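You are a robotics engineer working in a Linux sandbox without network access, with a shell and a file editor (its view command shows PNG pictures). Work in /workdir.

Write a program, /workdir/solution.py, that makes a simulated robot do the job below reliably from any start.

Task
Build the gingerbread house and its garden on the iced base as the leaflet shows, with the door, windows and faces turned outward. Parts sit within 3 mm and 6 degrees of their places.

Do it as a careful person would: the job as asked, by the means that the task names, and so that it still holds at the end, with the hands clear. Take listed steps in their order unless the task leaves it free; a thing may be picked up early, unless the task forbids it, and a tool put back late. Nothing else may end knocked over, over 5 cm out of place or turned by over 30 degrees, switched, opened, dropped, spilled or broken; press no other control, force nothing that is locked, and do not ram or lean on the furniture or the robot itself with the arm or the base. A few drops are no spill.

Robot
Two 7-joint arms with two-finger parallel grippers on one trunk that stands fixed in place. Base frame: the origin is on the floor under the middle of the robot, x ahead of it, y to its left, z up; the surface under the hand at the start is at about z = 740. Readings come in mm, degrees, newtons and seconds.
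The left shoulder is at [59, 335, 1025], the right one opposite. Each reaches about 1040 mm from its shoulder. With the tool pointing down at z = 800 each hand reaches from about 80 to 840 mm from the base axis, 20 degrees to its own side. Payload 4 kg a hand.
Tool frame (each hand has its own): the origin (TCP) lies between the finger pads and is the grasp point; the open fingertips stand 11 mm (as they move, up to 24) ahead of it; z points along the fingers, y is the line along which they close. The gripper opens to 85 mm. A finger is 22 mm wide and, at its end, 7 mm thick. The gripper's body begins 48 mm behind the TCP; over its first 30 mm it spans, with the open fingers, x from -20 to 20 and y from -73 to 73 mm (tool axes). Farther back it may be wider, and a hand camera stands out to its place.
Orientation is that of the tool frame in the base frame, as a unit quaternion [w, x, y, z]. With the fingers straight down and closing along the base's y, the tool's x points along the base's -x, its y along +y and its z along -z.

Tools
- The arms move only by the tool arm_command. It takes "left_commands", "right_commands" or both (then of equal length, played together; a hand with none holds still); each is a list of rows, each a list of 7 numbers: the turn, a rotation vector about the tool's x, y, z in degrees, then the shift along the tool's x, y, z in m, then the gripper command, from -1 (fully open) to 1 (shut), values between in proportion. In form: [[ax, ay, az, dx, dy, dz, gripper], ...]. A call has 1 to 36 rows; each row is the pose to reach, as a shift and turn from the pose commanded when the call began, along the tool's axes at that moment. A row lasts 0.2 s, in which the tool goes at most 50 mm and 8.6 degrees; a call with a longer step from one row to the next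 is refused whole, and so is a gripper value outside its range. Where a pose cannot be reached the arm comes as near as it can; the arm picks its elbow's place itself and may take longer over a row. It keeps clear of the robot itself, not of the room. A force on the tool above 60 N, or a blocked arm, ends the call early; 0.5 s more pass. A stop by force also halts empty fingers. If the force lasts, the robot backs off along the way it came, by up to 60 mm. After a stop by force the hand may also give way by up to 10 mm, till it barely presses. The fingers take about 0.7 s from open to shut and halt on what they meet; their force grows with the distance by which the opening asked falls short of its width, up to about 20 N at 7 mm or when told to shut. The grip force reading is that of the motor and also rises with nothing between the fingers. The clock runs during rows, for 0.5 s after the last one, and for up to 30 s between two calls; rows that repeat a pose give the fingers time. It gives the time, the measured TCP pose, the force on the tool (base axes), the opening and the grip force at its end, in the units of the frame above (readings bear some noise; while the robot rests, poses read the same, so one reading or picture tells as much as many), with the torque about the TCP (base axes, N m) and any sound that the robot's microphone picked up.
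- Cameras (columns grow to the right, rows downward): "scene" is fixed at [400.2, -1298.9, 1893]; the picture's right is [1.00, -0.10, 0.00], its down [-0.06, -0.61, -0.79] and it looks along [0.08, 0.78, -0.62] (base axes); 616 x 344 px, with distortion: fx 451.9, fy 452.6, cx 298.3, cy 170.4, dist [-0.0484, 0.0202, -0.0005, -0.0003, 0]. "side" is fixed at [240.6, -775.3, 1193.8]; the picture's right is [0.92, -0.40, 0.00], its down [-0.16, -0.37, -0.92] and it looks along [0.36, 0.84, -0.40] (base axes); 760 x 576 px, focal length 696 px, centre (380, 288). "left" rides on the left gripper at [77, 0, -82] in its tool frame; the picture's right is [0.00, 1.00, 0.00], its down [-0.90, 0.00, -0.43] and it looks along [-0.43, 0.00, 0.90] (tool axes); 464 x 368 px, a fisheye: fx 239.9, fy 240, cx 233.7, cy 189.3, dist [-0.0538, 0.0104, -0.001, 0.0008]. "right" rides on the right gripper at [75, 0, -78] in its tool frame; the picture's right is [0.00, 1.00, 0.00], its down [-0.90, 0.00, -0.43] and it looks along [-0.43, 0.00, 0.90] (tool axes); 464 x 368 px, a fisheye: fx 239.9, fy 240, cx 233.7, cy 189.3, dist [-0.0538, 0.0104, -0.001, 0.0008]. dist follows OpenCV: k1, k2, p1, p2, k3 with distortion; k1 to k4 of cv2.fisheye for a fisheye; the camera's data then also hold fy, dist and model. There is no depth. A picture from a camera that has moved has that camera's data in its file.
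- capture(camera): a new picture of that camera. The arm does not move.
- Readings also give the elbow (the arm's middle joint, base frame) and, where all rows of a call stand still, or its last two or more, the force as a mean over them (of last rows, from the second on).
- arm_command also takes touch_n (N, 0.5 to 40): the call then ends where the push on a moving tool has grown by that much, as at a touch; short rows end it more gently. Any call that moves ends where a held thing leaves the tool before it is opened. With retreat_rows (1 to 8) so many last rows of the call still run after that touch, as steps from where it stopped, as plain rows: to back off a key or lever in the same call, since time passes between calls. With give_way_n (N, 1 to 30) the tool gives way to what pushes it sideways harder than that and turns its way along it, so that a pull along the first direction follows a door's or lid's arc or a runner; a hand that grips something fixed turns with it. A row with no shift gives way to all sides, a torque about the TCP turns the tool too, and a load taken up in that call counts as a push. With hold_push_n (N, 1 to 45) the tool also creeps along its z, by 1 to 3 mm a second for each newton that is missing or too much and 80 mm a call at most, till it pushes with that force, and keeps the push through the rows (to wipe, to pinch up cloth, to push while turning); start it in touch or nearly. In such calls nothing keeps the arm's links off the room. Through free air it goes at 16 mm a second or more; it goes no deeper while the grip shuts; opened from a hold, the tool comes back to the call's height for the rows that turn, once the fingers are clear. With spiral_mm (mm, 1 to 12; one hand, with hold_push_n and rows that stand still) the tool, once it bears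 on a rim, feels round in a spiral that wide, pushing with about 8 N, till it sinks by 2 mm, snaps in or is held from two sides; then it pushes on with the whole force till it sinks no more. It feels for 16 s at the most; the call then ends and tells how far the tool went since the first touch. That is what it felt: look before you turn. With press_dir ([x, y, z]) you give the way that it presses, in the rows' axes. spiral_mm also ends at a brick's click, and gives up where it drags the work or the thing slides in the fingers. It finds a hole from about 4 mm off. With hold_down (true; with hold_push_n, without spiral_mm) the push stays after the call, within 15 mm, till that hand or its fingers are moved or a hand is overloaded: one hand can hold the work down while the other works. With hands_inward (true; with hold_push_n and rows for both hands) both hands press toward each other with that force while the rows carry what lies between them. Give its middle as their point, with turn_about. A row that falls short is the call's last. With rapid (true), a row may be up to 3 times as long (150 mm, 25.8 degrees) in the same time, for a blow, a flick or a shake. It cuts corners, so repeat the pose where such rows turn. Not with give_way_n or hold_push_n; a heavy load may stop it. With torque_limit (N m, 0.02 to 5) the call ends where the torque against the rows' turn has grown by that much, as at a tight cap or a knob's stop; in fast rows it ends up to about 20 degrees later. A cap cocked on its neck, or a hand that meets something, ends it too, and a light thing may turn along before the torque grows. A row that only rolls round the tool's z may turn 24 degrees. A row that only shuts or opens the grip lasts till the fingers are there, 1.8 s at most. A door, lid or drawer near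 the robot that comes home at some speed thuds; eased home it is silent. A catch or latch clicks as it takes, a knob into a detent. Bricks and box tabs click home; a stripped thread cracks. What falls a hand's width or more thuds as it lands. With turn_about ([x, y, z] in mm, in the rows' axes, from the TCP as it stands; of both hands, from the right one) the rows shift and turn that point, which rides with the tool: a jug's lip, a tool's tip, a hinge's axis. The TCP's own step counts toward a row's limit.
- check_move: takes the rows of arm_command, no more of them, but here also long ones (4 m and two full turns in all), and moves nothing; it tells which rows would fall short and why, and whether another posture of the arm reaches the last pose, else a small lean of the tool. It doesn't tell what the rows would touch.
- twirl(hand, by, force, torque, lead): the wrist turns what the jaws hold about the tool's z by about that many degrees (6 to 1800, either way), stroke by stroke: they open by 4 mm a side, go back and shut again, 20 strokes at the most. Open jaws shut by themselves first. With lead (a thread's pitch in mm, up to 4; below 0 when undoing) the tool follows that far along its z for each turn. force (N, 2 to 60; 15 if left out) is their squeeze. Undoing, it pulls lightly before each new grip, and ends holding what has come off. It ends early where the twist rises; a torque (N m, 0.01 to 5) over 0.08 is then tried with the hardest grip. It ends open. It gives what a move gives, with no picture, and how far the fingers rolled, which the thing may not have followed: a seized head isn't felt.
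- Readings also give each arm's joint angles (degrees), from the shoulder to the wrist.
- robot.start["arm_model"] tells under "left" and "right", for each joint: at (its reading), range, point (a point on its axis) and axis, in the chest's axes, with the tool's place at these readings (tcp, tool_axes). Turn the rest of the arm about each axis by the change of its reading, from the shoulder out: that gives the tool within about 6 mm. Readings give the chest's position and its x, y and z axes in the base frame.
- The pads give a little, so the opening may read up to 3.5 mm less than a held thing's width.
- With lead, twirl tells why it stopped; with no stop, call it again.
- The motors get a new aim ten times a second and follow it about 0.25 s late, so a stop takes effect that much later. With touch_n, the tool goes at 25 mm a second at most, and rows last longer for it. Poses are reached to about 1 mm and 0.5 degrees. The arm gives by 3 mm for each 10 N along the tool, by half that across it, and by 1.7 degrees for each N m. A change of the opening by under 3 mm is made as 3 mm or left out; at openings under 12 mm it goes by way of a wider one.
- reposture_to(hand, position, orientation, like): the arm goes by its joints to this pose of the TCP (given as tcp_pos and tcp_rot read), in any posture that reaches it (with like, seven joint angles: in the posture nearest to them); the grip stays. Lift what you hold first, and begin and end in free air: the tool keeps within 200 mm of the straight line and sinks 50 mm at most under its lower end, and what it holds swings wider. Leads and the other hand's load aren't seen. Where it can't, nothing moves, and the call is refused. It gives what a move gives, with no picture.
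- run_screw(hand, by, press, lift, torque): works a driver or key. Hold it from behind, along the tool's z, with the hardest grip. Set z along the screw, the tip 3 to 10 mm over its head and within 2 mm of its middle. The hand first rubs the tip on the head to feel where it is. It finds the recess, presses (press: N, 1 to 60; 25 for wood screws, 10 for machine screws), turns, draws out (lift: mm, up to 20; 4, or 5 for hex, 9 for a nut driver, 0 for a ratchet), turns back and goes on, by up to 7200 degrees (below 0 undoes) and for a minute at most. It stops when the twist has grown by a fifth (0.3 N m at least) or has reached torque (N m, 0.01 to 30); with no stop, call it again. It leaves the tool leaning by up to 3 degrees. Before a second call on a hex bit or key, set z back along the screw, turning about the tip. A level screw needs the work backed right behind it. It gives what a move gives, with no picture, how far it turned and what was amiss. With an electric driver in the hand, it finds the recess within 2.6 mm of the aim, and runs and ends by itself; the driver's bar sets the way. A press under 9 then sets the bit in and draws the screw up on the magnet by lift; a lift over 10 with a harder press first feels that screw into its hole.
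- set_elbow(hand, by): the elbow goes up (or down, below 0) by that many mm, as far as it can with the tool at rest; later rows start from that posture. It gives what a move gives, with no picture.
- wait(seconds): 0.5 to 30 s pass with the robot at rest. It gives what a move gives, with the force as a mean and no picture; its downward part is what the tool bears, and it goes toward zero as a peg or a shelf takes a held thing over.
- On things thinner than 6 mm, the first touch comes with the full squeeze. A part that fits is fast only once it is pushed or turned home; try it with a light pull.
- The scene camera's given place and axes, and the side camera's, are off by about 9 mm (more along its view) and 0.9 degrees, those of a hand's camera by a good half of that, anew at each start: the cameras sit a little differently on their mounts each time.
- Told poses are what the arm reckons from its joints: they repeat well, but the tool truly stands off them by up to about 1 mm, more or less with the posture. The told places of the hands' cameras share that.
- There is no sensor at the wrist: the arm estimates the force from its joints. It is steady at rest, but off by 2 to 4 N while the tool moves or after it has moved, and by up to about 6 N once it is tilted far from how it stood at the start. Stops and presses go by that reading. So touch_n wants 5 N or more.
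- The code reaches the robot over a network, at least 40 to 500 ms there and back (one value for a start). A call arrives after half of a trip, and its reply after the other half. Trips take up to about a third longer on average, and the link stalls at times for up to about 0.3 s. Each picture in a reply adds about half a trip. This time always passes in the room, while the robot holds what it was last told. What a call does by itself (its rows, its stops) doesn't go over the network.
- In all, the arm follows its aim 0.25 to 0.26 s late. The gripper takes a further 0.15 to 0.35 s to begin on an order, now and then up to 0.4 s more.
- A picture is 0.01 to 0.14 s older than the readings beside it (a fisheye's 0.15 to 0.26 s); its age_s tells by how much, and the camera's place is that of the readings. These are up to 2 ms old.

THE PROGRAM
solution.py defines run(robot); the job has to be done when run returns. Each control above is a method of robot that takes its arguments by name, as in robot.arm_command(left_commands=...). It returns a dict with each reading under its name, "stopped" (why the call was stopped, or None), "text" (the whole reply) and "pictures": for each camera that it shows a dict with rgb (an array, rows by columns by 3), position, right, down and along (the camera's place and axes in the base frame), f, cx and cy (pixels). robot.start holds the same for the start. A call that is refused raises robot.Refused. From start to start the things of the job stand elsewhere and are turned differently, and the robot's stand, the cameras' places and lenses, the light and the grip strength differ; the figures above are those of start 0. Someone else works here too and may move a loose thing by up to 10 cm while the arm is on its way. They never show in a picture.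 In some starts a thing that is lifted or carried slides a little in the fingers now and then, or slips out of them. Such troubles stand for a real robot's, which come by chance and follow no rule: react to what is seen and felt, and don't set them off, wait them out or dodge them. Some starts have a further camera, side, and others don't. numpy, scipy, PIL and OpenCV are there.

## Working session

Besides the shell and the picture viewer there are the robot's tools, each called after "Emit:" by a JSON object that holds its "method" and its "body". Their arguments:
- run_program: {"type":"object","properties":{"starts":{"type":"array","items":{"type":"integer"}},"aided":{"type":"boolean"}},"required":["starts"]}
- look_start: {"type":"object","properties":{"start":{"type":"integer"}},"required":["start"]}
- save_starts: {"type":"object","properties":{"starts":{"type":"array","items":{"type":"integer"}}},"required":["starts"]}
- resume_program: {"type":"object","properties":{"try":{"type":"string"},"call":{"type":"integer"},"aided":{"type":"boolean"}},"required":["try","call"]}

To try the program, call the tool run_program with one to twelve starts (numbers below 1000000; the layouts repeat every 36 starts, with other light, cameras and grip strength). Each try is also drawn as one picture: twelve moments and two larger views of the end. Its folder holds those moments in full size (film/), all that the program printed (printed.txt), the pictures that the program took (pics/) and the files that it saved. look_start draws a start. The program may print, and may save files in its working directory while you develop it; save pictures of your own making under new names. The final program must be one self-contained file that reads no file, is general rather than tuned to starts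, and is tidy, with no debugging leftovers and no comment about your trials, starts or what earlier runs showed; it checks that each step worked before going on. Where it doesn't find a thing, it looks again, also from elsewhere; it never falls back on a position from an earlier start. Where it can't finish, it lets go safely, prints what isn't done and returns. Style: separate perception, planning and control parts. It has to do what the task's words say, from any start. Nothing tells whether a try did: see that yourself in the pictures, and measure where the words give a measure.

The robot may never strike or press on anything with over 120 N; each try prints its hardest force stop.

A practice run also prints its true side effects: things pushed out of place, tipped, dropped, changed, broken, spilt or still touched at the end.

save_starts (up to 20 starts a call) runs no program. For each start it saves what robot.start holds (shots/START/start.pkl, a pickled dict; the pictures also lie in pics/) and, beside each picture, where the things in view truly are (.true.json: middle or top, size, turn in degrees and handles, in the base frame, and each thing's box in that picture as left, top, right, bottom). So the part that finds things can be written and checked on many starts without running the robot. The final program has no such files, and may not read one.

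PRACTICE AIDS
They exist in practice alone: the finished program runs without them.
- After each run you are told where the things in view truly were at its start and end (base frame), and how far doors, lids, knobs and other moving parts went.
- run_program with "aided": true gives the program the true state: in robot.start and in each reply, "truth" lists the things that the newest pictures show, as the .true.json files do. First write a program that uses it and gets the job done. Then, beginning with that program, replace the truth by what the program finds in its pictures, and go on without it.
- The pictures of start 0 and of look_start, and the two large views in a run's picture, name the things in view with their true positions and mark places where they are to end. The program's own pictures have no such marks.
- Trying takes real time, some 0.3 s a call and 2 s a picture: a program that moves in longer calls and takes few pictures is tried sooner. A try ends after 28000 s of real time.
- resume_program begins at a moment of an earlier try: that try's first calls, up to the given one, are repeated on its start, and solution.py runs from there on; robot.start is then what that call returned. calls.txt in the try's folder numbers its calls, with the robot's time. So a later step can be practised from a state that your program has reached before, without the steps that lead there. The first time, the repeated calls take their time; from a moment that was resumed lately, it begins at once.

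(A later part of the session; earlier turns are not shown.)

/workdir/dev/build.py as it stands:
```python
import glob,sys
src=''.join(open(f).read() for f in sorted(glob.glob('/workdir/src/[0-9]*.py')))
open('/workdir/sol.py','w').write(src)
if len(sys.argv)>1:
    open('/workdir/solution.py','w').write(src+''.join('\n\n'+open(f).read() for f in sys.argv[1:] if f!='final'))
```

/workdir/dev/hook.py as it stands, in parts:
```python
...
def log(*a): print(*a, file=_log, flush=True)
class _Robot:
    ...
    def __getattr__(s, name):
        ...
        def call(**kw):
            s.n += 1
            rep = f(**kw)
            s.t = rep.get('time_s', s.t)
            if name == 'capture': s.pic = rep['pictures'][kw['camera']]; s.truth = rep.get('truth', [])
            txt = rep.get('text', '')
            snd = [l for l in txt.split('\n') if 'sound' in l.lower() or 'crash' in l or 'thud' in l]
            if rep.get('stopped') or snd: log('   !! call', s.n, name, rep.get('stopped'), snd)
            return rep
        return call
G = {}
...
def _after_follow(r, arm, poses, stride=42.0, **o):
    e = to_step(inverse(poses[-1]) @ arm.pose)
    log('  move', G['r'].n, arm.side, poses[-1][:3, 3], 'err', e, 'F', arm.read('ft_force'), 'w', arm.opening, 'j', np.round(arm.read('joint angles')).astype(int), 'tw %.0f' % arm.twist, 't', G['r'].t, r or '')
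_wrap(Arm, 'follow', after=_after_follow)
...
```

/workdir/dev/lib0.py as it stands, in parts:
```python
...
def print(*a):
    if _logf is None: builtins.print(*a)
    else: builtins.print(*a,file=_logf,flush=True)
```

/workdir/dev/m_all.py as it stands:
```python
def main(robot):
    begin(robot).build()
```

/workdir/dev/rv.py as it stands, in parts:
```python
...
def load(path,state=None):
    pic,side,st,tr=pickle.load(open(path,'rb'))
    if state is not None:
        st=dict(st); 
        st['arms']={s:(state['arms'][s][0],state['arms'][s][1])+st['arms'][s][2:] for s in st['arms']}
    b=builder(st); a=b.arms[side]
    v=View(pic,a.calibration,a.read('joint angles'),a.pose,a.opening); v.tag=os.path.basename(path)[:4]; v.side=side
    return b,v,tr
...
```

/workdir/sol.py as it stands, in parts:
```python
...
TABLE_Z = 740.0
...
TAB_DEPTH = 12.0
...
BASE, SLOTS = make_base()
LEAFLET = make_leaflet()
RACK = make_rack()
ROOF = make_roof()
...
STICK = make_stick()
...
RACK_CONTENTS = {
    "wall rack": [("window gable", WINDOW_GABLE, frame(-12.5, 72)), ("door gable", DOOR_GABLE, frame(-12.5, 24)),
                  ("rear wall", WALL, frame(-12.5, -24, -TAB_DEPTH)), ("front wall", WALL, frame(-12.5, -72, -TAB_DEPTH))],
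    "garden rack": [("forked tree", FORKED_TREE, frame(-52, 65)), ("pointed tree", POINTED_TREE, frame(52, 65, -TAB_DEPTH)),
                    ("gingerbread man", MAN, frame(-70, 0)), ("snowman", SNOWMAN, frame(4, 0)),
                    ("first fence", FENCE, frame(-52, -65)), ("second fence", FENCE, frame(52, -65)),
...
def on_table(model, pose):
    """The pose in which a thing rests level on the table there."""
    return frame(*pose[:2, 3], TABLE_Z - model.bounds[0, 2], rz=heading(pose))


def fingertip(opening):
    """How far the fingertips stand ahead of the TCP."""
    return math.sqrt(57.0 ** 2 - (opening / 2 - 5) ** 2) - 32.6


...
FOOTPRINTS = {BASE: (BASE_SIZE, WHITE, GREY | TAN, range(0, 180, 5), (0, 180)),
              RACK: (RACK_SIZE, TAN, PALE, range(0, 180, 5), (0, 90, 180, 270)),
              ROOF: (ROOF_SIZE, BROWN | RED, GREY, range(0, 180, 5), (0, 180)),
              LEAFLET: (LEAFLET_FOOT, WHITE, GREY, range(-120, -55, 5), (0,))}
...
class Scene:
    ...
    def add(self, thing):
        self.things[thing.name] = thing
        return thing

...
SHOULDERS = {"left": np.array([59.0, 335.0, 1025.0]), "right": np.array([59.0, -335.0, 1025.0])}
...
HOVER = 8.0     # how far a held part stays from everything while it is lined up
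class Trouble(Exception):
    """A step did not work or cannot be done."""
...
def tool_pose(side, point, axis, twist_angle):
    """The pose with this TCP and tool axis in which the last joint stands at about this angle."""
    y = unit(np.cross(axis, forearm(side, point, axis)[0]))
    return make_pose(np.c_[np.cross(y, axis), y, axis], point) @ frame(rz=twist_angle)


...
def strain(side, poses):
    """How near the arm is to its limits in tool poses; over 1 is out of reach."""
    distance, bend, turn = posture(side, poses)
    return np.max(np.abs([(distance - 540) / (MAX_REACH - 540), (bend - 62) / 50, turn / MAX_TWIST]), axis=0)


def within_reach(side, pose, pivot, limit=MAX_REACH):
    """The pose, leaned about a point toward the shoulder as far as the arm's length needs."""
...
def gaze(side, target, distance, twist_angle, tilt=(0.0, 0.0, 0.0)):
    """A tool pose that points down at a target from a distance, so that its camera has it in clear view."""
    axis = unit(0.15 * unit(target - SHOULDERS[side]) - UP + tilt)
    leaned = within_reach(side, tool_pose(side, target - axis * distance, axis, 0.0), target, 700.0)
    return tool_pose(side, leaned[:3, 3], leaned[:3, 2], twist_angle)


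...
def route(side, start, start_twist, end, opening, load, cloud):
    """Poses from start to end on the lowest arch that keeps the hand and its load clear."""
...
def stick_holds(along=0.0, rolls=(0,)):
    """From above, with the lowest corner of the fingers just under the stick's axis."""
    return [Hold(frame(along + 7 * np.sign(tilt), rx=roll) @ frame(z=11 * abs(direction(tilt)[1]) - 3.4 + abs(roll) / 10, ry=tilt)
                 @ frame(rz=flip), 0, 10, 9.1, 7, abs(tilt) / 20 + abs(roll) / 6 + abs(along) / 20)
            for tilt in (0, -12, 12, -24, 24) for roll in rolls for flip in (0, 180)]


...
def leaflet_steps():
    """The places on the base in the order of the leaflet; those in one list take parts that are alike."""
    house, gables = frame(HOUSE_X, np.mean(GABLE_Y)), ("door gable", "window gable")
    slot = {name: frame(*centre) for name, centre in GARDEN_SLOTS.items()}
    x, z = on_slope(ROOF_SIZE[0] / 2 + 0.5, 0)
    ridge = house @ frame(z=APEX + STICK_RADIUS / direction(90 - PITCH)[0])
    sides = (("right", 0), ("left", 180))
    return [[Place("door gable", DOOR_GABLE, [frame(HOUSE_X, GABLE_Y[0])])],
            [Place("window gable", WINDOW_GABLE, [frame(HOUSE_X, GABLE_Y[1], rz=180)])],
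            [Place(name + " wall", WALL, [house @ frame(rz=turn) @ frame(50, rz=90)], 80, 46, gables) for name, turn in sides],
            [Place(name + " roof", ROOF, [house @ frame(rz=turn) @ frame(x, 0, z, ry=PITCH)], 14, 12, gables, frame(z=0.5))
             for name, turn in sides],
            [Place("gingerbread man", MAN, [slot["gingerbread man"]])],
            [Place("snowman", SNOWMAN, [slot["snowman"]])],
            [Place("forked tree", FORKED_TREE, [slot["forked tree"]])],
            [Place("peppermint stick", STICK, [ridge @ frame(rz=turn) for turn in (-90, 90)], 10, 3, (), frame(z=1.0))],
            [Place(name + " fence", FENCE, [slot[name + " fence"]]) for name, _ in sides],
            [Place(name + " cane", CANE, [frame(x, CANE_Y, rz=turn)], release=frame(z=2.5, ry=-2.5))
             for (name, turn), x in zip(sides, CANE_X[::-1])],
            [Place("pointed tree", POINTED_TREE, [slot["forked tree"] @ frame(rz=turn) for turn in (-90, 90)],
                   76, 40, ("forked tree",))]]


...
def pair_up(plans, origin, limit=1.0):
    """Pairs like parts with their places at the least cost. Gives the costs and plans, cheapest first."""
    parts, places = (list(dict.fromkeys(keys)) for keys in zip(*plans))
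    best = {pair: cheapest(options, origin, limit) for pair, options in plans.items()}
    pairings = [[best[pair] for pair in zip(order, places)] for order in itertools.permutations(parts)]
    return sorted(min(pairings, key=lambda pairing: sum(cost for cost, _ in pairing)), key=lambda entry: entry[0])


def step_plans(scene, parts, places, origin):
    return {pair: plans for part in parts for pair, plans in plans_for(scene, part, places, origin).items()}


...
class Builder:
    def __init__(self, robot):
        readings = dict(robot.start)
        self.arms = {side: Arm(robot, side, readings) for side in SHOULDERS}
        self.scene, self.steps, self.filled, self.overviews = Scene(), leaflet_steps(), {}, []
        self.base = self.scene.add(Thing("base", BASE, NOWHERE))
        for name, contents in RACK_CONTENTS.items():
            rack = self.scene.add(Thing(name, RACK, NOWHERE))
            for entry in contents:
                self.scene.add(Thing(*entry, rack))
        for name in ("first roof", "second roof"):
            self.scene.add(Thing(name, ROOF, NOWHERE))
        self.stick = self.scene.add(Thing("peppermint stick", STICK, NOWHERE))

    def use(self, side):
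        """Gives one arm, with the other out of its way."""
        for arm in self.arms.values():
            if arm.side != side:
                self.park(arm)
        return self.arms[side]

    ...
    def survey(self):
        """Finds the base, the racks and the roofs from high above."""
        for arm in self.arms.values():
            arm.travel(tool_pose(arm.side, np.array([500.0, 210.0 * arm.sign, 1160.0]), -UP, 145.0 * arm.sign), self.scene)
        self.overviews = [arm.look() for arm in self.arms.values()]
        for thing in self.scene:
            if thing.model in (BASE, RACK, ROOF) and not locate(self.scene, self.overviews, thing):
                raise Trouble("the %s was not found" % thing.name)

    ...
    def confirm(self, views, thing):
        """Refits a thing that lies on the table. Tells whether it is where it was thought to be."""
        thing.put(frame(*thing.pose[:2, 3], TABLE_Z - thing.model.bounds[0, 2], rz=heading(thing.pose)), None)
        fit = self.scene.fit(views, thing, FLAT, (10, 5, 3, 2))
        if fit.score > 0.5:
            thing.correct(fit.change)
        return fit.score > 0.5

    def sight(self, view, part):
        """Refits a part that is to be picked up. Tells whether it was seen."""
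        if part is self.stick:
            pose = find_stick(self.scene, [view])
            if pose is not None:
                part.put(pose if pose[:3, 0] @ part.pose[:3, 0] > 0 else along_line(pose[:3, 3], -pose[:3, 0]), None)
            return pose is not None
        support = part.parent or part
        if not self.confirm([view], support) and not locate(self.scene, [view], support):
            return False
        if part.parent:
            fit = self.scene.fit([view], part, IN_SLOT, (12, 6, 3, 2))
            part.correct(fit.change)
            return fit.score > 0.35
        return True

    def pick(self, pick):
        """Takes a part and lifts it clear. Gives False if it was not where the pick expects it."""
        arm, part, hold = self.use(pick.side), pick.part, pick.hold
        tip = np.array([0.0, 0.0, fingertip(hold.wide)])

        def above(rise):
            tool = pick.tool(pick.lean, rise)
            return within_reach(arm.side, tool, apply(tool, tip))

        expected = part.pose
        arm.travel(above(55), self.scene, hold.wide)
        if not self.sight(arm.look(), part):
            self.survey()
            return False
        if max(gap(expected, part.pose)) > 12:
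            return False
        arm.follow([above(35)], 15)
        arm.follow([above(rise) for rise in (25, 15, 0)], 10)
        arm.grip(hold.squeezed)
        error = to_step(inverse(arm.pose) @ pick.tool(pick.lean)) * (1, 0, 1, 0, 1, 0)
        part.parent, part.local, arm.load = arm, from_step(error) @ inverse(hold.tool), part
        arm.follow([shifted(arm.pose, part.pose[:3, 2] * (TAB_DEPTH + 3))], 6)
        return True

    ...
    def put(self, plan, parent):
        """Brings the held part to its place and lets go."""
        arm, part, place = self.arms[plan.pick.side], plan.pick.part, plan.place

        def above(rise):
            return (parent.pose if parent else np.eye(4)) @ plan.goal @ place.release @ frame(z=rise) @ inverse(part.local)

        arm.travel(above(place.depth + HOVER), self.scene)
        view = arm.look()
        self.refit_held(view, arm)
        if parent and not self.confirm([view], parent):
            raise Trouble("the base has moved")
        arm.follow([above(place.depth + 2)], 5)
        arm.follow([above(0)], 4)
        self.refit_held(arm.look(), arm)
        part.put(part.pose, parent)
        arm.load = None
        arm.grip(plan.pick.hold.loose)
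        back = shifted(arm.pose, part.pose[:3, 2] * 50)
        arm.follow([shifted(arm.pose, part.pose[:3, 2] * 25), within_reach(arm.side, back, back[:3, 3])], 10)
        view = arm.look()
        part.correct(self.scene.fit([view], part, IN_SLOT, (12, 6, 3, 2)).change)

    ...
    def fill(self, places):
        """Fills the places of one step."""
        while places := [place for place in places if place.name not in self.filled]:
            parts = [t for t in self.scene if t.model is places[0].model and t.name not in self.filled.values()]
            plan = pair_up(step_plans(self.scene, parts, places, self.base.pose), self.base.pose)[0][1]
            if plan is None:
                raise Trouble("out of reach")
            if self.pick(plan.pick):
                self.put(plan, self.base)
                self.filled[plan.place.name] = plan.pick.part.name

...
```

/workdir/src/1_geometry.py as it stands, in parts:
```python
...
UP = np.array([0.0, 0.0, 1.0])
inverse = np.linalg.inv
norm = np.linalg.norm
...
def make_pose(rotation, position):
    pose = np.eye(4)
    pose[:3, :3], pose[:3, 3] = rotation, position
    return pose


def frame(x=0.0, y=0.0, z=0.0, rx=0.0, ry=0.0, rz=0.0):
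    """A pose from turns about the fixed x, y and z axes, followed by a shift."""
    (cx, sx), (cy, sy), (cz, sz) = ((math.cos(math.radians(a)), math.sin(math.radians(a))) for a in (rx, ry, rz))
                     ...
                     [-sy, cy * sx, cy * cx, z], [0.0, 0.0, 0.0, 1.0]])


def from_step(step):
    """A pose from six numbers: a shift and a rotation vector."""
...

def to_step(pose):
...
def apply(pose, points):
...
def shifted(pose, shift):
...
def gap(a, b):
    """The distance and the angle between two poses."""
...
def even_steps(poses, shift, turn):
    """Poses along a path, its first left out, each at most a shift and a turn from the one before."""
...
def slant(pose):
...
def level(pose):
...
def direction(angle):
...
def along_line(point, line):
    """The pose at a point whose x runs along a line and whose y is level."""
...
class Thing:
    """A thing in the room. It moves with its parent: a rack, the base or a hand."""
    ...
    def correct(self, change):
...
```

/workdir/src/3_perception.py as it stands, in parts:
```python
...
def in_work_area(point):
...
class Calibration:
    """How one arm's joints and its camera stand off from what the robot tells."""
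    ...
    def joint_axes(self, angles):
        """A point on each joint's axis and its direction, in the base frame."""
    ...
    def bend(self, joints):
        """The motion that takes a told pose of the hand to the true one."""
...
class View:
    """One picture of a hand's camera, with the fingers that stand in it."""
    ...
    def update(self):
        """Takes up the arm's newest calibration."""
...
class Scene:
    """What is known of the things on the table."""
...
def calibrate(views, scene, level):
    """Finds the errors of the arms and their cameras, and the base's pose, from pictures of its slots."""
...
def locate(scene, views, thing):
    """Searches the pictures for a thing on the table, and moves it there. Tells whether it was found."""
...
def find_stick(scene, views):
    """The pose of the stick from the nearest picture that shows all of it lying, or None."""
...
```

View /workdir/start0/pics/000_side.png

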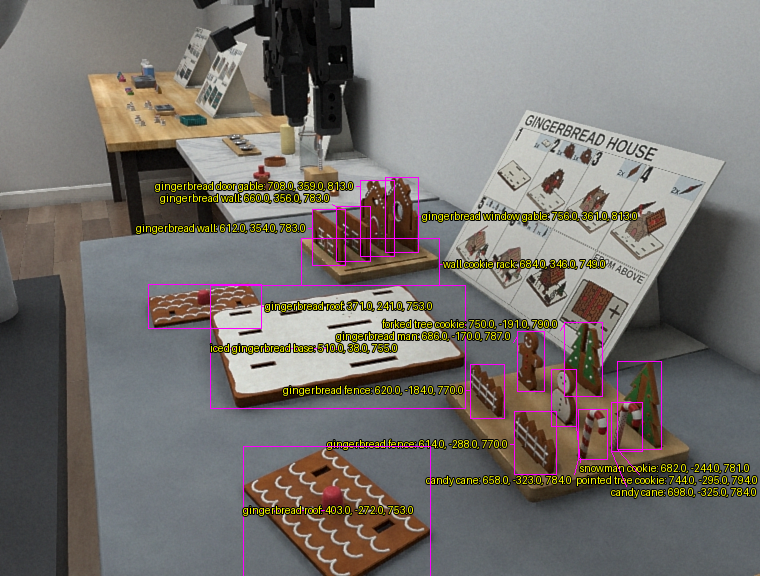

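View /workdir/v/a0.png

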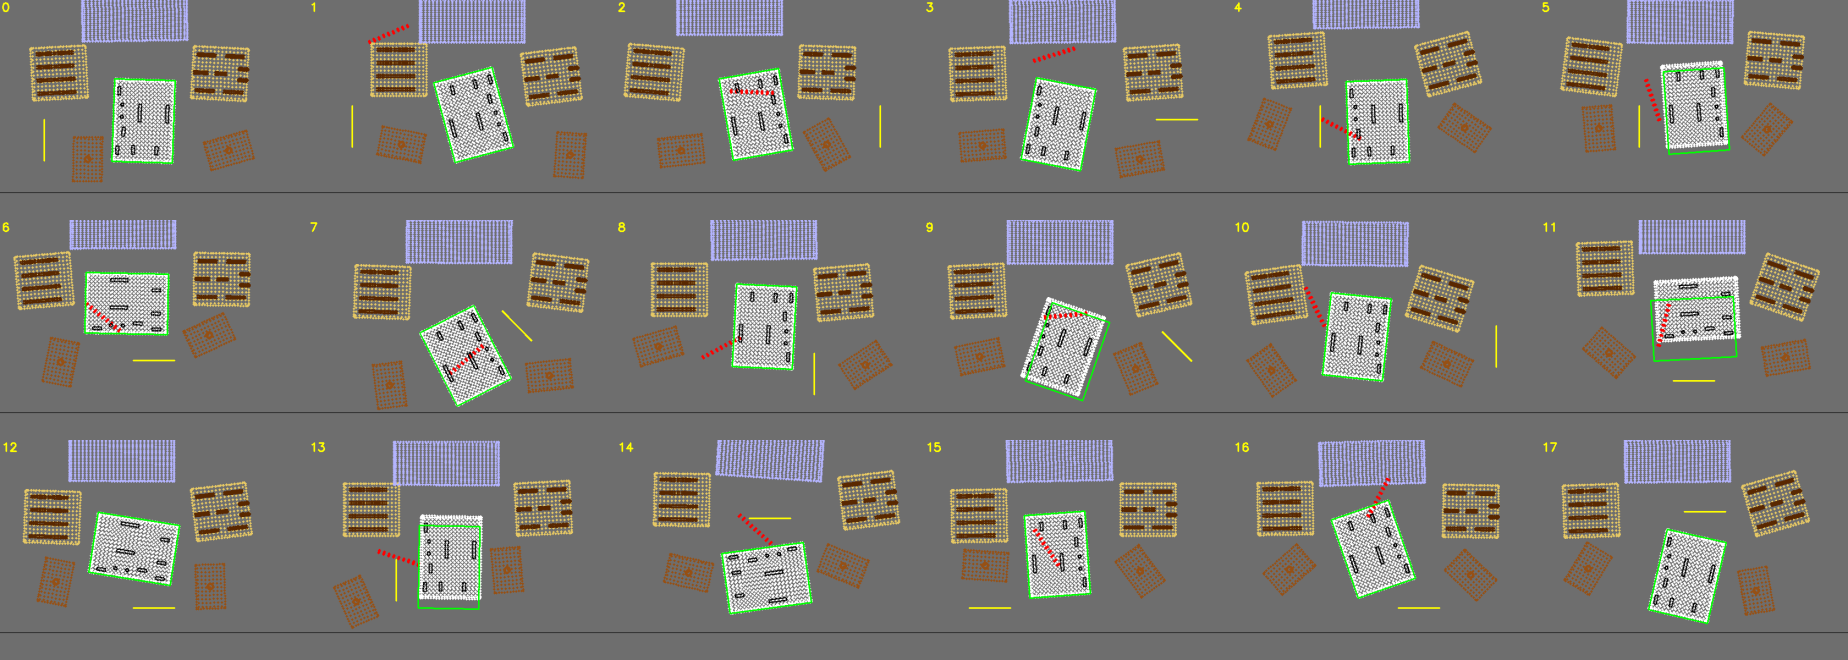

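View /workdir/v/a18.png

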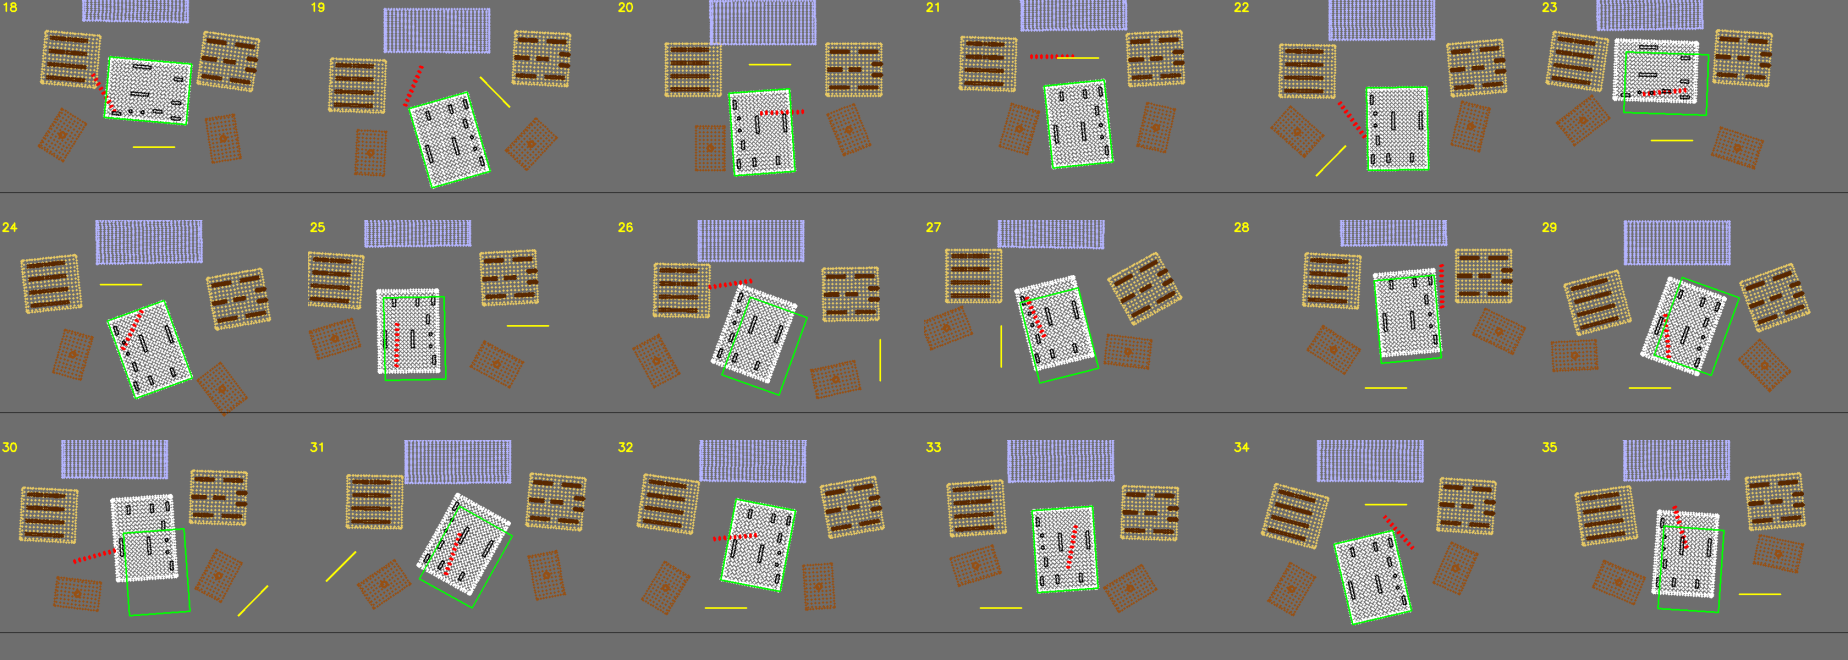

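```bash
cd /workdir && cp -r src src_old1 && cat > /tmp/e.py <<'EOF'
import sys; sys.path.insert(0,'/workdir')
from dev.ed import sub
# ---- perception: tracking helpers
sub(3,'''WORK_AREA = ((200.0, 960.0), (-660.0, 660.0))
''','''WORK_AREA = ((200.0, 960.0), (-660.0, 660.0))

# How far a thing may be from where it is thought to be, along and about its axes
FLAT = (6, 6, 0.02, 0.01, 0.01, 1.5)
STEADY = (0.12, 0.12, 0.01, 0.01, 0.01, 0.03)
IN_SLOT = (0.7, 0.7, 0.2, 4, 0.2, 0.6)
IN_HAND = (0.5, 0.8, 0.5, 0.4, 0.5, 0.4)
''')
sub(3,'''def red_streaks(scene, view):''','''def confirm(scene, views, thing):
    """Refits a thing that lies on the table. Tells whether it is about where it was thought to be."""
    fit = scene.fit(views, thing, FLAT, (10, 5, 3, 2), start=on_table(thing.model, thing.pose) @ inverse(thing.pose))
    if fit.score > 0.5:
        thing.correct(fit.change)
    return fit.score > 0.5


def base_offset(scene, view):
    """The small motion by which the base's slots appear off in a picture; None if the base has moved."""
    base = scene["base"]
    tight, loose = (scene.fit([view], base, sigma, radii, members=[Thing("slots", SLOTS, np.eye(4), base)])
                    for sigma, radii in ((STEADY, (2, 2)), (FLAT, (12, 6, 3, 2))))
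    moved = loose.hits > 1.3 * tight.hits + 15 or (tight.count > 40 and tight.score < 0.3)
    return None if moved else tight.change


def red_streaks(scene, view):''')
# ---- planning
sub(4,'''        start = level(self.part.pose) if len(self.hold.leans) > 1 else self.part.pose
''','''        start = along_line(*self.part.pose[:3, [3, 0]].T) if len(self.hold.leans) > 1 else self.part.pose
''')
sub(4,'''STICK: stick_holds()}''','''STICK: [hold for along in (0, -25, 25, -50, 50) for hold in stick_holds(along)]}''')
sub(4,'''def strain_cost(side''','''def guided(goal, model, guides):
    """The goal, shifted as the parts that it has to fit (pairs of a true and a planned pose) stand off."""
    shifts = []
    for true, planned in guides:
        crossing = apply(inverse(planned) @ goal, model.middle) * (1, 0, 1)
        shifts.append((apply(true, crossing) - apply(planned, crossing)) * (1, 1, 0))
    return shifted(goal, np.clip(np.mean(shifts, axis=0), -2, 2)) if shifts else goal


def strain_cost(side''')
EOF
python /tmp/e.py
cat > src/5_control.py <<'EOF'
# =====================================================================================
# Control
# =====================================================================================

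TOUCH = 8.0     # N


class Setback(Trouble):
    """A step did not work, but may at another try."""


class Arm:
    """One arm with its gripper and camera. Poses are true ones, that is, corrected by the calibration."""

    def __init__(self, robot, side, readings):
        self.robot, self.side, self.readings = robot, side, readings
        self.sign = 1 if side == "left" else -1
        chest = make_pose(np.transpose(readings["chest axes"]), readings["chest position"])
        self.calibration = Calibration(readings["arm_model"][side], chest)
        self.aim, self.asked, self.load = self.told, 85.0, None

    def read(self, name):
        return self.readings["%s_%s" % (self.side, name)]

    @property
    def told(self):
        return make_pose(Rotation.from_quat(np.roll(self.read("tcp_rot"), -1)).as_matrix(), self.read("tcp_pos"))

    @property
    def pose(self):
        return self.calibration.bend(self.calibration.joint_axes(self.read("joint angles"))) @ self.told

    @property
    def opening(self):
        return self.read("gripper_width")

    @property
    def holding(self):
        return self.opening > self.asked + 0.1

    @property
    def twist(self):
        angle = twist(self.side, self.told)
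        return angle + 360 * round((self.sign * self.read("joint angles")[6] - angle) / 360)

    def send(self, steps, **options):
        """One call with these steps from the pose last commanded. Gives why it was stopped, if it was."""
        rows = [[*map(float, step[3:]), *map(float, step[:3] / 1000), 1 - 2 * self.asked / 85] for step in steps]
        self.readings.update(self.robot.arm_command(**{self.side + "_commands": rows}, **options))
        self.aim = self.told if self.readings["stopped"] else self.aim @ from_step(steps[-1])
        return self.readings["stopped"]

    def follow(self, poses, stride=42.0, **options):
        """Moves through poses, by at most 'stride' in a row. Gives why it was stopped, if it was."""
        back = self.told @ inverse(self.pose)
        path = even_steps([self.aim] + [back @ pose for pose in poses], stride, 7.8)
        path.append(path[-1])
        while path:
            steps = (to_step(inverse(self.aim) @ pose) for pose in path[:36])
            steps = list(itertools.takewhile(lambda step: norm(step[3:]) < 165, steps))
            path = path[len(steps):]
            if self.send(steps, **options):
                return self.readings["stopped"]
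        # The commanded pose is not told; it is tracked, and drawn toward the measured one.
        miss = to_step(inverse(self.aim) @ self.told)
        self.aim = self.aim @ from_step(miss * (1.0 if norm(miss) > 4 else 0.3))
        return None

    def shift(self, shifts, stride, **options):
        """Moves by shifts from where the tool is. It is not turned, so it keeps its direction exactly."""
        start = make_pose((self.pose @ inverse(self.told) @ self.aim)[:3, :3], self.pose[:3, 3])
        return self.follow([shifted(start, shift) for shift in shifts], stride, **options)

    def travel(self, pose, scene, opening=None):
        """Goes to a pose on a way that clears the things of the scene."""
        self.asked = self.asked if opening is None else opening
        for _ in range(2):
            cloud = scene.cloud(without=[self.load])
            stopped = self.follow(route(self.side, self.pose, self.twist, pose, max(self.opening, self.asked), self.load, cloud))
            if stopped:
                raise Setback("the %s arm was stopped: %s" % (self.side, stopped))
            if max(gap(self.pose, pose)) < 3:
                return
        raise Trouble("the %s arm falls short" % self.side)

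    def grip(self, opening):
        self.asked = opening
        self.send([np.zeros(6)] * 2)

    def look(self):
        picture = self.robot.capture(camera=self.side)["pictures"][self.side]
        return View(picture, self.calibration, self.read("joint angles"), self.pose, self.opening)


EOF
cat > src/6_job.py <<'EOF'
# =====================================================================================
# The job
# =====================================================================================

NOWHERE = frame(x=-5000)
LOOKOUTS = [(500, 210), (680, 100), (420, 400), (680, 380), (380, 60)]


class Builder:
    def __init__(self, robot):
        readings = dict(robot.start)
        self.arms = {side: Arm(robot, side, readings) for side in SHOULDERS}
        self.scene, self.steps, self.filled = Scene(), leaflet_steps(), {}
        self.base = self.scene.add(Thing("base", BASE, NOWHERE))
        for name, contents in RACK_CONTENTS.items():
            rack = self.scene.add(Thing(name, RACK, NOWHERE))
            for entry in contents:
                self.scene.add(Thing(*entry, rack))
        for name, model in (("first roof", ROOF), ("second roof", ROOF), ("leaflet", LEAFLET)):
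            self.scene.add(Thing(name, model, NOWHERE))
        self.stick = self.scene.add(Thing("peppermint stick", STICK, NOWHERE))

    # ---- Looking

    def use(self, side):
        """Gives one arm, with the other out of its way."""
        for arm in self.arms.values():
            if arm.side != side:
                self.park(arm)
        return self.arms[side]

    def park(self, arm):
        spot = np.array([340.0, 430.0 * arm.sign, 1040.0])
        if norm(arm.pose[:3, 3] - spot) > 30:
            arm.travel(tool_pose(arm.side, spot, -UP, np.clip(arm.twist, -140, 140)), self.scene)

    def look_at(self, side, target, distance, twist_angle=None, tilt=(0.0, 0.0, 0.0)):
        arm = self.use(side)
        twist_angle = np.clip(arm.twist, -140, 140) if twist_angle is None else twist_angle
        arm.travel(gaze(side, target, distance, twist_angle, tilt), self.scene, None if arm.load else 85.0)
        return arm.look()

    def look_around(self, near):
        """Pictures of the whole table, one by one, beginning near a point."""
        spots = [np.array([x, y * sign, TABLE_Z]) for x, y in LOOKOUTS for sign in (1, -1)]
        for spot in sorted(spots, key=lambda spot: norm(spot - near)):
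            yield self.look_at("left" if spot[1] > 0 else "right", spot, 260)

    def search(self, thing):
        """Finds a thing that lies on the table."""
        for view in self.look_around(thing.pose[:3, 3]):
            if self.spot_stick([view]) if thing is self.stick else locate(self.scene, [view], thing):
                return
        raise Trouble("the %s was not found" % thing.name)

    def spot_stick(self, views):
        pose = find_stick(self.scene, views)
        if pose is not None:
            same_way = pose[:3, 0] @ self.stick.pose[:3, 0] > 0
            self.stick.put(pose if same_way else along_line(pose[:3, 3], -pose[:3, 0]), None)
        return pose is not None

    def survey(self):
        """Finds all things from high above, then works out the errors of arms and cameras at the base."""
        for arm in self.arms.values():
            arm.travel(tool_pose(arm.side, np.array([500.0, 210.0 * arm.sign, 1160.0]), -UP, 145.0 * arm.sign), self.scene)
        overviews, views = [arm.look() for arm in self.arms.values()], []
        things = [thing for thing in self.scene if thing.model in FOOTPRINTS]
        for thing in [thing for thing in things if not locate(self.scene, overviews, thing)]:
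            self.search(thing)
        for side in ("right", "left"):
            for k, (distance, angle) in enumerate(((160, 130), (70, 65), (130, 0), (70, -65), (110, -130))):
                views.append(self.look_at(side, self.base.pose[:3, 3], distance, angle * self.arms[side].sign,
                                          0.25 * direction(90 + 144 * k)))
        calibrate(views + overviews, self.scene, False)
        if slant(self.base.pose) < 0.8:
            calibrate(views + overviews, self.scene, True)
        for thing in things[1:]:
            locate(self.scene, overviews, thing)
        self.spot_stick(views + overviews)

    def anchor_base(self):
        """Measures the base anew after it has moved."""
        self.search(self.base)
        side = min(self.arms, key=lambda side: self.arms[side].load is not None)
        views = [self.look_at(side, self.base.pose[:3, 3], 190, angle) for angle in (-70, 70)]
        if not confirm(self.scene, views, self.base):
            raise Setback("the base does not keep still")

    def sight(self, view, part):
        """Refits a part that is to be picked up. Tells whether it was seen."""
        if part is self.stick:
            return self.spot_stick([view])
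        support = part.parent or part
        if support is not self.base and not confirm(self.scene, [view], support):
            return False
        if part.parent:
            fit = self.scene.fit([view], part, IN_SLOT, (12, 6, 3, 2))
            part.correct(fit.change)
            return fit.score > 0.35
        return True

    def refit_held(self, view, arm):
        fit = self.scene.fit([view], arm.load, IN_HAND, (8, 4, 3, 2), about=arm.pose @ frame(z=12))
        arm.load.correct(fit.change)
        return fit

    # ---- Handling

    def pick(self, pick):
        """Takes a part and lifts it clear."""
        arm, part, hold = self.use(pick.side), pick.part, pick.hold
        tip = np.array([0.0, 0.0, fingertip(hold.wide)])

        def above(rise):
            tool = pick.tool(pick.lean, rise)
            return within_reach(arm.side, tool, apply(tool, tip))

        expected = part.pose
        arm.travel(above(55), self.scene, pick.opening(pick.lean))
        if not self.sight(arm.look(), part):
            self.search(part.parent or part)
            raise Setback("the %s was not in its place" % part.name)
        if max(gap(expected, part.pose)) > 12:
            raise Setback("the %s has moved" % part.name)
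        if pick.opening(pick.lean) > arm.asked + 3:
            arm.grip(pick.opening(pick.lean))
        arm.follow([above(40)], 15)
        if arm.follow([above(rise) for rise in (25, 15, 0)], 3.5, touch_n=TOUCH):
            arm.follow([above(rise) for rise in (15, 25, 55)], 10)
            raise Setback("the hand touched something at the %s" % part.name)
        if arm.asked > hold.wide + 3:
            arm.grip(hold.wide)
        arm.grip(hold.squeezed)
        if not arm.holding:
            arm.grip(hold.wide)
            arm.follow([above(rise) for rise in (15, 25, 55)], 10)
            raise Setback("the hand missed the %s" % part.name)
        error = to_step(inverse(arm.pose) @ pick.tool(pick.lean)) * (1, 0, 1, 0, 1, 0)
        part.parent, part.local, arm.load = arm, from_step(error) @ inverse(hold.tool), part
        arm.shift([part.pose[:3, 2] * (TAB_DEPTH + 3)], 6)

    def put(self, plan, parent):
        """Brings the held part to its place and lets go."""
        arm, part, place = self.arms[plan.pick.side], plan.pick.part, plan.place

        def seat():
            goal = (parent.pose if parent else np.eye(4)) @ plan.goal
            guides = [(self.scene[name].pose, self.base.pose @ pose) for name, pose in map(self.filled.get, place.guides)]
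            return guided(goal, part.model, guides) @ place.release

        arm.travel(seat() @ frame(z=place.depth + HOVER) @ inverse(part.local), self.scene)
        view = arm.look()
        self.refit_held(view, arm)
        offset = base_offset(self.scene, view) if parent else np.eye(4)
        if offset is None:
            raise Trouble("the base has moved")
        goal = offset @ seat()
        arm.follow([goal @ frame(z=place.depth + 3) @ inverse(part.local)], 5)
        arm.shift([apply(goal, (0, 0, rise)) - part.pose[:3, 3] for rise in (place.entry + 2, 0.2)], 3, touch_n=TOUCH)
        self.refit_held(arm.look(), arm)
        part.put(part.pose, parent)
        arm.load = None
        arm.grip(plan.pick.hold.loose)
        back = shifted(arm.pose, part.pose[:3, 2] * 50)
        arm.follow([shifted(arm.pose, part.pose[:3, 2] * 25), within_reach(arm.side, back, back[:3, 3])], 10)
        view = arm.look()
        if part is not self.stick:
            part.correct(self.scene.fit([view], part, IN_SLOT, (12, 6, 3, 2)).change)

    def fill(self, places):
        """Fills the places of one step."""
        setbacks = 0
        while places := [place for place in places if place.name not in self.filled]:
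            used = [name for name, _ in self.filled.values()]
            parts = [t for t in self.scene if t.model is places[0].model and t.name not in used]
            if not in_work_area(parts[0].pose[:3, 3]):
                self.search(parts[0])
            plan = pair_up(step_plans(self.scene, parts, places, self.base.pose), self.base.pose)[0][1]
            if plan is None:
                raise Trouble("out of reach")
            try:
                self.pick(plan.pick)
            except Setback as setback:
                print(setback)
                if (setbacks := setbacks + 1) > 5:
                    raise
                continue
            self.put(plan, self.base)
            self.filled[plan.place.name] = plan.pick.part.name, plan.goal

    def build(self):
        self.survey()
        for places in self.steps:
            self.fill(places)
        for arm in self.arms.values():
            self.park(arm)


def run(robot):
    Builder(robot).build()
EOF
python - <<'EOF'
import re
s=open('/workdir/dev/hook.py').read()
s=s.replace("""            if rep.get('stopped') or snd: log('   !! call', s.n, name, rep.get('stopped'), snd)""","""            if rep.get('stopped') or snd: log('   !! call', s.n, name, rep.get('stopped'), snd)
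            if rep.get('stopped'): log('      text:', txt[:700].replace('\\n', ' | '))""")
s=s.replace("'w', arm.opening, 'j'","'w', arm.opening, arm.read('finger_force'), 'j'")
open('/workdir/dev/hook.py','w').write(s)
EOF
python dev/build.py dev/hook.py dev/m_all.py && python -c "import solution"
```

```text
(no output)
```

Emit:
{"method": "run_program", "body": {"starts": [50,55,57,58], "aided": true}}

```text
start 50: the program ran to its end; ended at 255 s after 125 calls; force stops 1, the hardest at 60 N; side effects: gb wall0 broken; gb door broken; gb gable broken; gb roof1 broken; gb man is still touched; picture: runs/017_start50/film.png
truly, at the start (base frame, mm): iced gingerbread base middle [448.0, 12.0, 748.0], turned 98.0 degrees; gingerbread wall middle [662.0, 334.0, 783.0], turned -91.0 degrees; gingerbread wall middle [710.0, 334.0, 783.0], turned -91.0 degrees; gingerbread door gable middle [758.0, 333.0, 813.0], turned -91.0 degrees; gingerbread window gable middle [805.0, 332.0, 813.0], turned -91.0 degrees; gingerbread fence middle [660.0, -315.0, 770.0], turned -83.0 degrees; gingerbread fence middle [672.0, -418.0, 770.0], turned -83.0 degrees; gingerbread man middle [722.0, -289.0, 787.0], turned -83.0 degrees; snowman cookie middle [731.0, -364.0, 781.0], turned -83.0 degrees; forked tree cookie middle [789.0, -299.0, 790.0], turned -83.0 degrees; pointed tree cookie middle [801.0, -403.0, 794.0], turned -83.0 degrees; gingerbread roof middle [467.0, 296.0, 753.0], turned 167.0 degrees; candy cane middle [721.0, -445.0, 784.0], turned -83.0 degrees; gingerbread roof middle [492.0, -266.0, 753.0], turned -22.0 degrees; candy cane middle [761.0, -440.0, 784.0], turned -83.0 degrees; peppermint stick middle [625.0, 54.0, 745.0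], turned 138.0 degrees
truly, at the end (base frame, mm): iced gingerbread base middle [441.0, 16.0, 748.0], turned 99.0 degrees; gingerbread wall middle [-7902.0, 4799.0, -59963.0], turned 9.0 degrees; gingerbread wall middle [409.0, 32.0, 798.0], turned -171.0 degrees; gingerbread door gable middle [-7903.0, 6797.0, -59945.0], turned 99.0 degrees; gingerbread window gable middle [370.0, -25.0, 811.0], turned -81.0 degrees; gingerbread fence middle [660.0, -315.0, 770.0], turned -83.0 degrees; gingerbread fence middle [672.0, -418.0, 770.0], turned -83.0 degrees; gingerbread man middle [513.0, 61.0, 804.0], turned 99.0 degrees; snowman cookie middle [731.0, -364.0, 781.0], turned -83.0 degrees; forked tree cookie middle [789.0, -299.0, 790.0], turned -83.0 degrees; pointed tree cookie middle [801.0, -403.0, 794.0], turned -83.0 degrees; gingerbread roof middle [417.0, 34.0, 852.0], turned 103.0 degrees; candy cane middle [721.0, -445.0, 784.0], turned -83.0 degrees; gingerbread roof middle [-7905.0, 15789.0, -59990.0], turned -82.0 degrees; candy cane middle [761.0, -440.0, 784.0], turned -83.0 degrees; peppermint stick middle [625.0, 54.0, 745.0], turned 138.0 degrees
Traceback (most recent call last):
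  File "solution.py", line 1609, in run
    try: main(robot)
         ~~~~^^^^^^^
  File "solution.py", line 1616, in main
    begin(robot).build()
    ~~~~~~~~~~~~~~~~~~^^
  File "solution.py", line 1520, in build
    self.fill(places)
    ~~~~~~~~~^^^^^^^^
  File "solution.py", line 1514, in fill
    self.put(plan, self.base)
    ~~~~~~~~^^^^^^^^^^^^^^^^^
  File "solution.py", line 1563, in g
    r = f(*a, **k)
  File "solution.py", line 1482, in put
    raise Trouble("the base has moved")
<run_path>.Trouble: the base has moved

start 55: the program ran to its end; ended at 89 s after 51 calls; force stops 0; side effects: none; picture: runs/017_start55/film.png
truly, at the start (base frame, mm): iced gingerbread base middle [441.0, 45.0, 748.0], turned 16.0 degrees; gingerbread wall middle [567.0, 396.0, 783.0], turned -92.0 degrees; gingerbread wall middle [615.0, 394.0, 783.0], turned -92.0 degrees; gingerbread door gable middle [663.0, 392.0, 813.0], turned -92.0 degrees; gingerbread window gable middle [711.0, 390.0, 813.0], turned -92.0 degrees; gingerbread fence middle [674.0, -233.0, 770.0], turned -93.0 degrees; gingerbread fence middle [668.0, -336.0, 770.0], turned -93.0 degrees; gingerbread man middle [740.0, -218.0, 787.0], turned -93.0 degrees; snowman cookie middle [735.0, -293.0, 781.0], turned -93.0 degrees; forked tree cookie middle [804.0, -240.0, 790.0], turned -93.0 degrees; pointed tree cookie middle [798.0, -344.0, 794.0], turned -93.0 degrees; gingerbread roof middle [394.0, 332.0, 753.0], turned -93.0 degrees; candy cane middle [711.0, -372.0, 784.0], turned -93.0 degrees; gingerbread roof middle [426.0, -252.0, 753.0], turned -133.0 degrees; candy cane middle [751.0, -374.0, 784.0], turned -93.0 degrees; peppermint stick middle [637.0, 177.0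, 745.0], turned -113.0 degrees
truly, at the end (base frame, mm): iced gingerbread base middle [364.0, 11.0, 748.0], turned 16.0 degrees; gingerbread wall middle [567.0, 396.0, 783.0], turned -92.0 degrees; gingerbread wall middle [615.0, 394.0, 783.0], turned -92.0 degrees; gingerbread door gable middle [663.0, 392.0, 813.0], turned -92.0 degrees; gingerbread window gable middle [711.0, 390.0, 813.0], turned -92.0 degrees; gingerbread fence middle [674.0, -233.0, 770.0], turned -93.0 degrees; gingerbread fence middle [668.0, -336.0, 770.0], turned -93.0 degrees; gingerbread man middle [740.0, -218.0, 787.0], turned -93.0 degrees; snowman cookie middle [735.0, -293.0, 781.0], turned -93.0 degrees; forked tree cookie middle [804.0, -240.0, 790.0], turned -93.0 degrees; pointed tree cookie middle [798.0, -344.0, 794.0], turned -93.0 degrees; gingerbread roof middle [394.0, 332.0, 753.0], turned -93.0 degrees; candy cane middle [711.0, -372.0, 784.0], turned -93.0 degrees; gingerbread roof middle [426.0, -252.0, 753.0], turned -133.0 degrees; candy cane middle [751.0, -374.0, 784.0], turned -93.0 degrees; peppermint stick middle [637.0, 177.0, 745.0], turned -113.0 degrees
the door gable was not in its place
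the door gable was not in its place
the door gable was not in its place
the door gable was not in its place
the door gable was not in its place
the door gable was not in its place
Traceback (most recent call last):
  File "solution.py", line 1609, in run
    try: main(robot)
         ~~~~^^^^^^^
  File "solution.py", line 1616, in main
    begin(robot).build()
    ~~~~~~~~~~~~~~~~~~^^
  File "solution.py", line 1520, in build
    self.fill(places)
    ~~~~~~~~~^^^^^^^^
  File "solution.py", line 1508, in fill
    self.pick(plan.pick)
    ~~~~~~~~~^^^^^^^^^^^
  File "solution.py", line 1563, in g
    r = f(*a, **k)
  File "solution.py", line 1448, in pick
    raise Setback("the %s was not in its place" % part.name)
<run_path>.Setback: the door gable was not in its place

start 57: the program ran to its end; ended at 368 s after 173 calls; force stops 0; side effects: none; picture: runs/017_start57/film.png
truly, at the start (base frame, mm): iced gingerbread base middle [499.0, -2.0, 748.0], turned 6.0 degrees; gingerbread wall middle [646.0, 343.0, 783.0], turned -92.0 degrees; gingerbread wall middle [694.0, 341.0, 783.0], turned -92.0 degrees; gingerbread door gable middle [742.0, 339.0, 813.0], turned -92.0 degrees; gingerbread window gable middle [790.0, 337.0, 813.0], turned -92.0 degrees; gingerbread fence middle [669.0, -232.0, 770.0], turned -87.0 degrees; gingerbread fence middle [674.0, -336.0, 770.0], turned -87.0 degrees; gingerbread man middle [733.0, -211.0, 787.0], turned -87.0 degrees; snowman cookie middle [737.0, -286.0, 781.0], turned -87.0 degrees; forked tree cookie middle [799.0, -226.0, 790.0], turned -87.0 degrees; pointed tree cookie middle [804.0, -330.0, 794.0], turned -87.0 degrees; gingerbread roof middle [481.0, 213.0, 753.0], turned 74.0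 degrees; candy cane middle [720.0, -367.0, 784.0], turned -87.0 degrees; gingerbread roof middle [486.0, -284.0, 753.0], turned -103.0 degrees; candy cane middle [760.0, -365.0, 784.0], turned -87.0 degrees; peppermint stick middle [744.0, 95.0, 745.0], turned 180.0 degrees
truly, at the end (base frame, mm): iced gingerbread base middle [499.0, -2.0, 748.0], turned 6.0 degrees; gingerbread wall middle [416.0, 24.0, 793.0], turned -84.0 degrees; gingerbread wall middle [516.0, 34.0, 793.0], turned 95.0 degrees; gingerbread door gable middle [471.0, -20.0, 811.0], turned 6.0 degrees; gingerbread window gable middle [461.0, 79.0, 811.0], turned -174.0 degrees; gingerbread fence middle [669.0, -232.0, 770.0], turned -87.0 degrees; gingerbread fence middle [674.0, -336.0, 770.0], turned -87.0 degrees; gingerbread man middle [734.0, -211.0, 787.0], turned -86.0 degrees; snowman cookie middle [607.0, -26.0, 779.0], turned 6.0 degrees; forked tree cookie middle [599.0, 58.0, 788.0], turned 6.0 degrees; pointed tree cookie middle [804.0, -330.0, 794.0], turned -87.0 degrees; gingerbread roof middle [417.0, 25.0, 854.0], turned -174.0 degrees; candy cane middle [720.0, -367.0, 784.0], turned -87.0 degrees; gingerbread roof middle [515.0, 34.0, 854.0], turned 6.0 degrees; candy cane middle [760.0, -365.0, 784.0], turned -87.0 degrees; peppermint stick middle [781.0, 54.0, 745.0], turned -1.0 degrees
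the hand missed the peppermint stick
the peppermint stick was not in its place
Traceback (most recent call last):
  File "solution.py", line 1609, in run
    try: main(robot)
         ~~~~^^^^^^^
  File "solution.py", line 1616, in main
    begin(robot).build()
    ~~~~~~~~~~~~~~~~~~^^
  File "solution.py", line 1520, in build
    self.fill(places)
    ~~~~~~~~~^^^^^^^^
  File "solution.py", line 1506, in fill
    raise Trouble("out of reach")
<run_path>.Trouble: out of reach

start 58: the program ran to its end; ended at 295 s after 161 calls; force stops 0; side effects: none; picture: runs/017_start58/film.png
truly, at the start (base frame, mm): iced gingerbread base middle [482.0, -42.0, 748.0], turned -179.0 degrees; gingerbread wall middle [620.0, 299.0, 783.0], turned -91.0 degrees; gingerbread wall middle [668.0, 299.0, 783.0], turned -91.0 degrees; gingerbread door gable middle [716.0, 298.0, 813.0], turned -91.0 degrees; gingerbread window gable middle [763.0, 297.0, 813.0], turned -91.0 degrees; gingerbread fence middle [633.0, -284.0, 770.0], turned -85.0 degrees; gingerbread fence middle [642.0, -387.0, 770.0], turned -85.0 degrees; gingerbread man middle [696.0, -260.0, 787.0], turned -85.0 degrees; snowman cookie middle [703.0, -335.0, 781.0], turned -85.0 degrees; forked tree cookie middle [763.0, -273.0, 790.0], turned -85.0 degrees; pointed tree cookie middle [772.0, -376.0, 794.0], turned -85.0 degrees; gingerbread roof middle [471.0, 322.0, 753.0], turned -42.0 degrees; candy cane middle [690.0, -416.0, 784.0], turned -85.0 degrees; gingerbread roof middle [490.0, -308.0, 753.0], turned 76.0 degrees; candy cane middle [730.0, -412.0, 784.0], turned -85.0 degrees; peppermint stick middle [514.0, 123.0, 745.0], turned -54.0 degrees
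truly, at the end (base frame, mm): iced gingerbread base middle [481.0, -42.0, 748.0], turned -179.0 degrees; gingerbread wall middle [462.0, -78.0, 793.0], turned -89.0 degrees; gingerbread wall middle [562.0, -73.0, 829.0], turned 91.0 degrees; gingerbread door gable middle [511.0, -27.0, 811.0], turned -179.0 degrees; gingerbread window gable middle [513.0, -127.0, 811.0], turned 1.0 degrees; gingerbread fence middle [633.0, -284.0, 770.0], turned -85.0 degrees; gingerbread fence middle [642.0, -387.0, 770.0], turned -85.0 degrees; gingerbread man middle [440.0, 29.0, 785.0], turned -178.0 degrees; snowman cookie middle [376.0, -10.0, 779.0], turned -178.0 degrees; forked tree cookie middle [378.0, -95.0, 788.0], turned -179.0 degrees; pointed tree cookie middle [772.0, -376.0, 794.0], turned -85.0 degrees; gingerbread roof middle [463.0, -77.0, 854.0], turned -179.0 degrees; candy cane middle [690.0, -416.0, 784.0], turned -85.0 degrees; gingerbread roof middle [664.0, -68.0, 754.0], turned -179.0 degrees; candy cane middle [730.0, -412.0, 784.0], turned -85.0 degrees; peppermint stick middle [514.0, 123.0, 745.0], turned -54.0 degrees
Traceback (most recent call last):
  File "solution.py", line 1609, in run
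    try: main(robot)
         ~~~~^^^^^^^
  File "solution.py", line 1616, in main
    begin(robot).build()
    ~~~~~~~~~~~~~~~~~~^^
  File "solution.py", line 1520, in build
    self.fill(places)
    ~~~~~~~~~^^^^^^^^
  File "solution.py", line 1506, in fill
    raise Trouble("out of reach")
<run_path>.Trouble: out of reach
```

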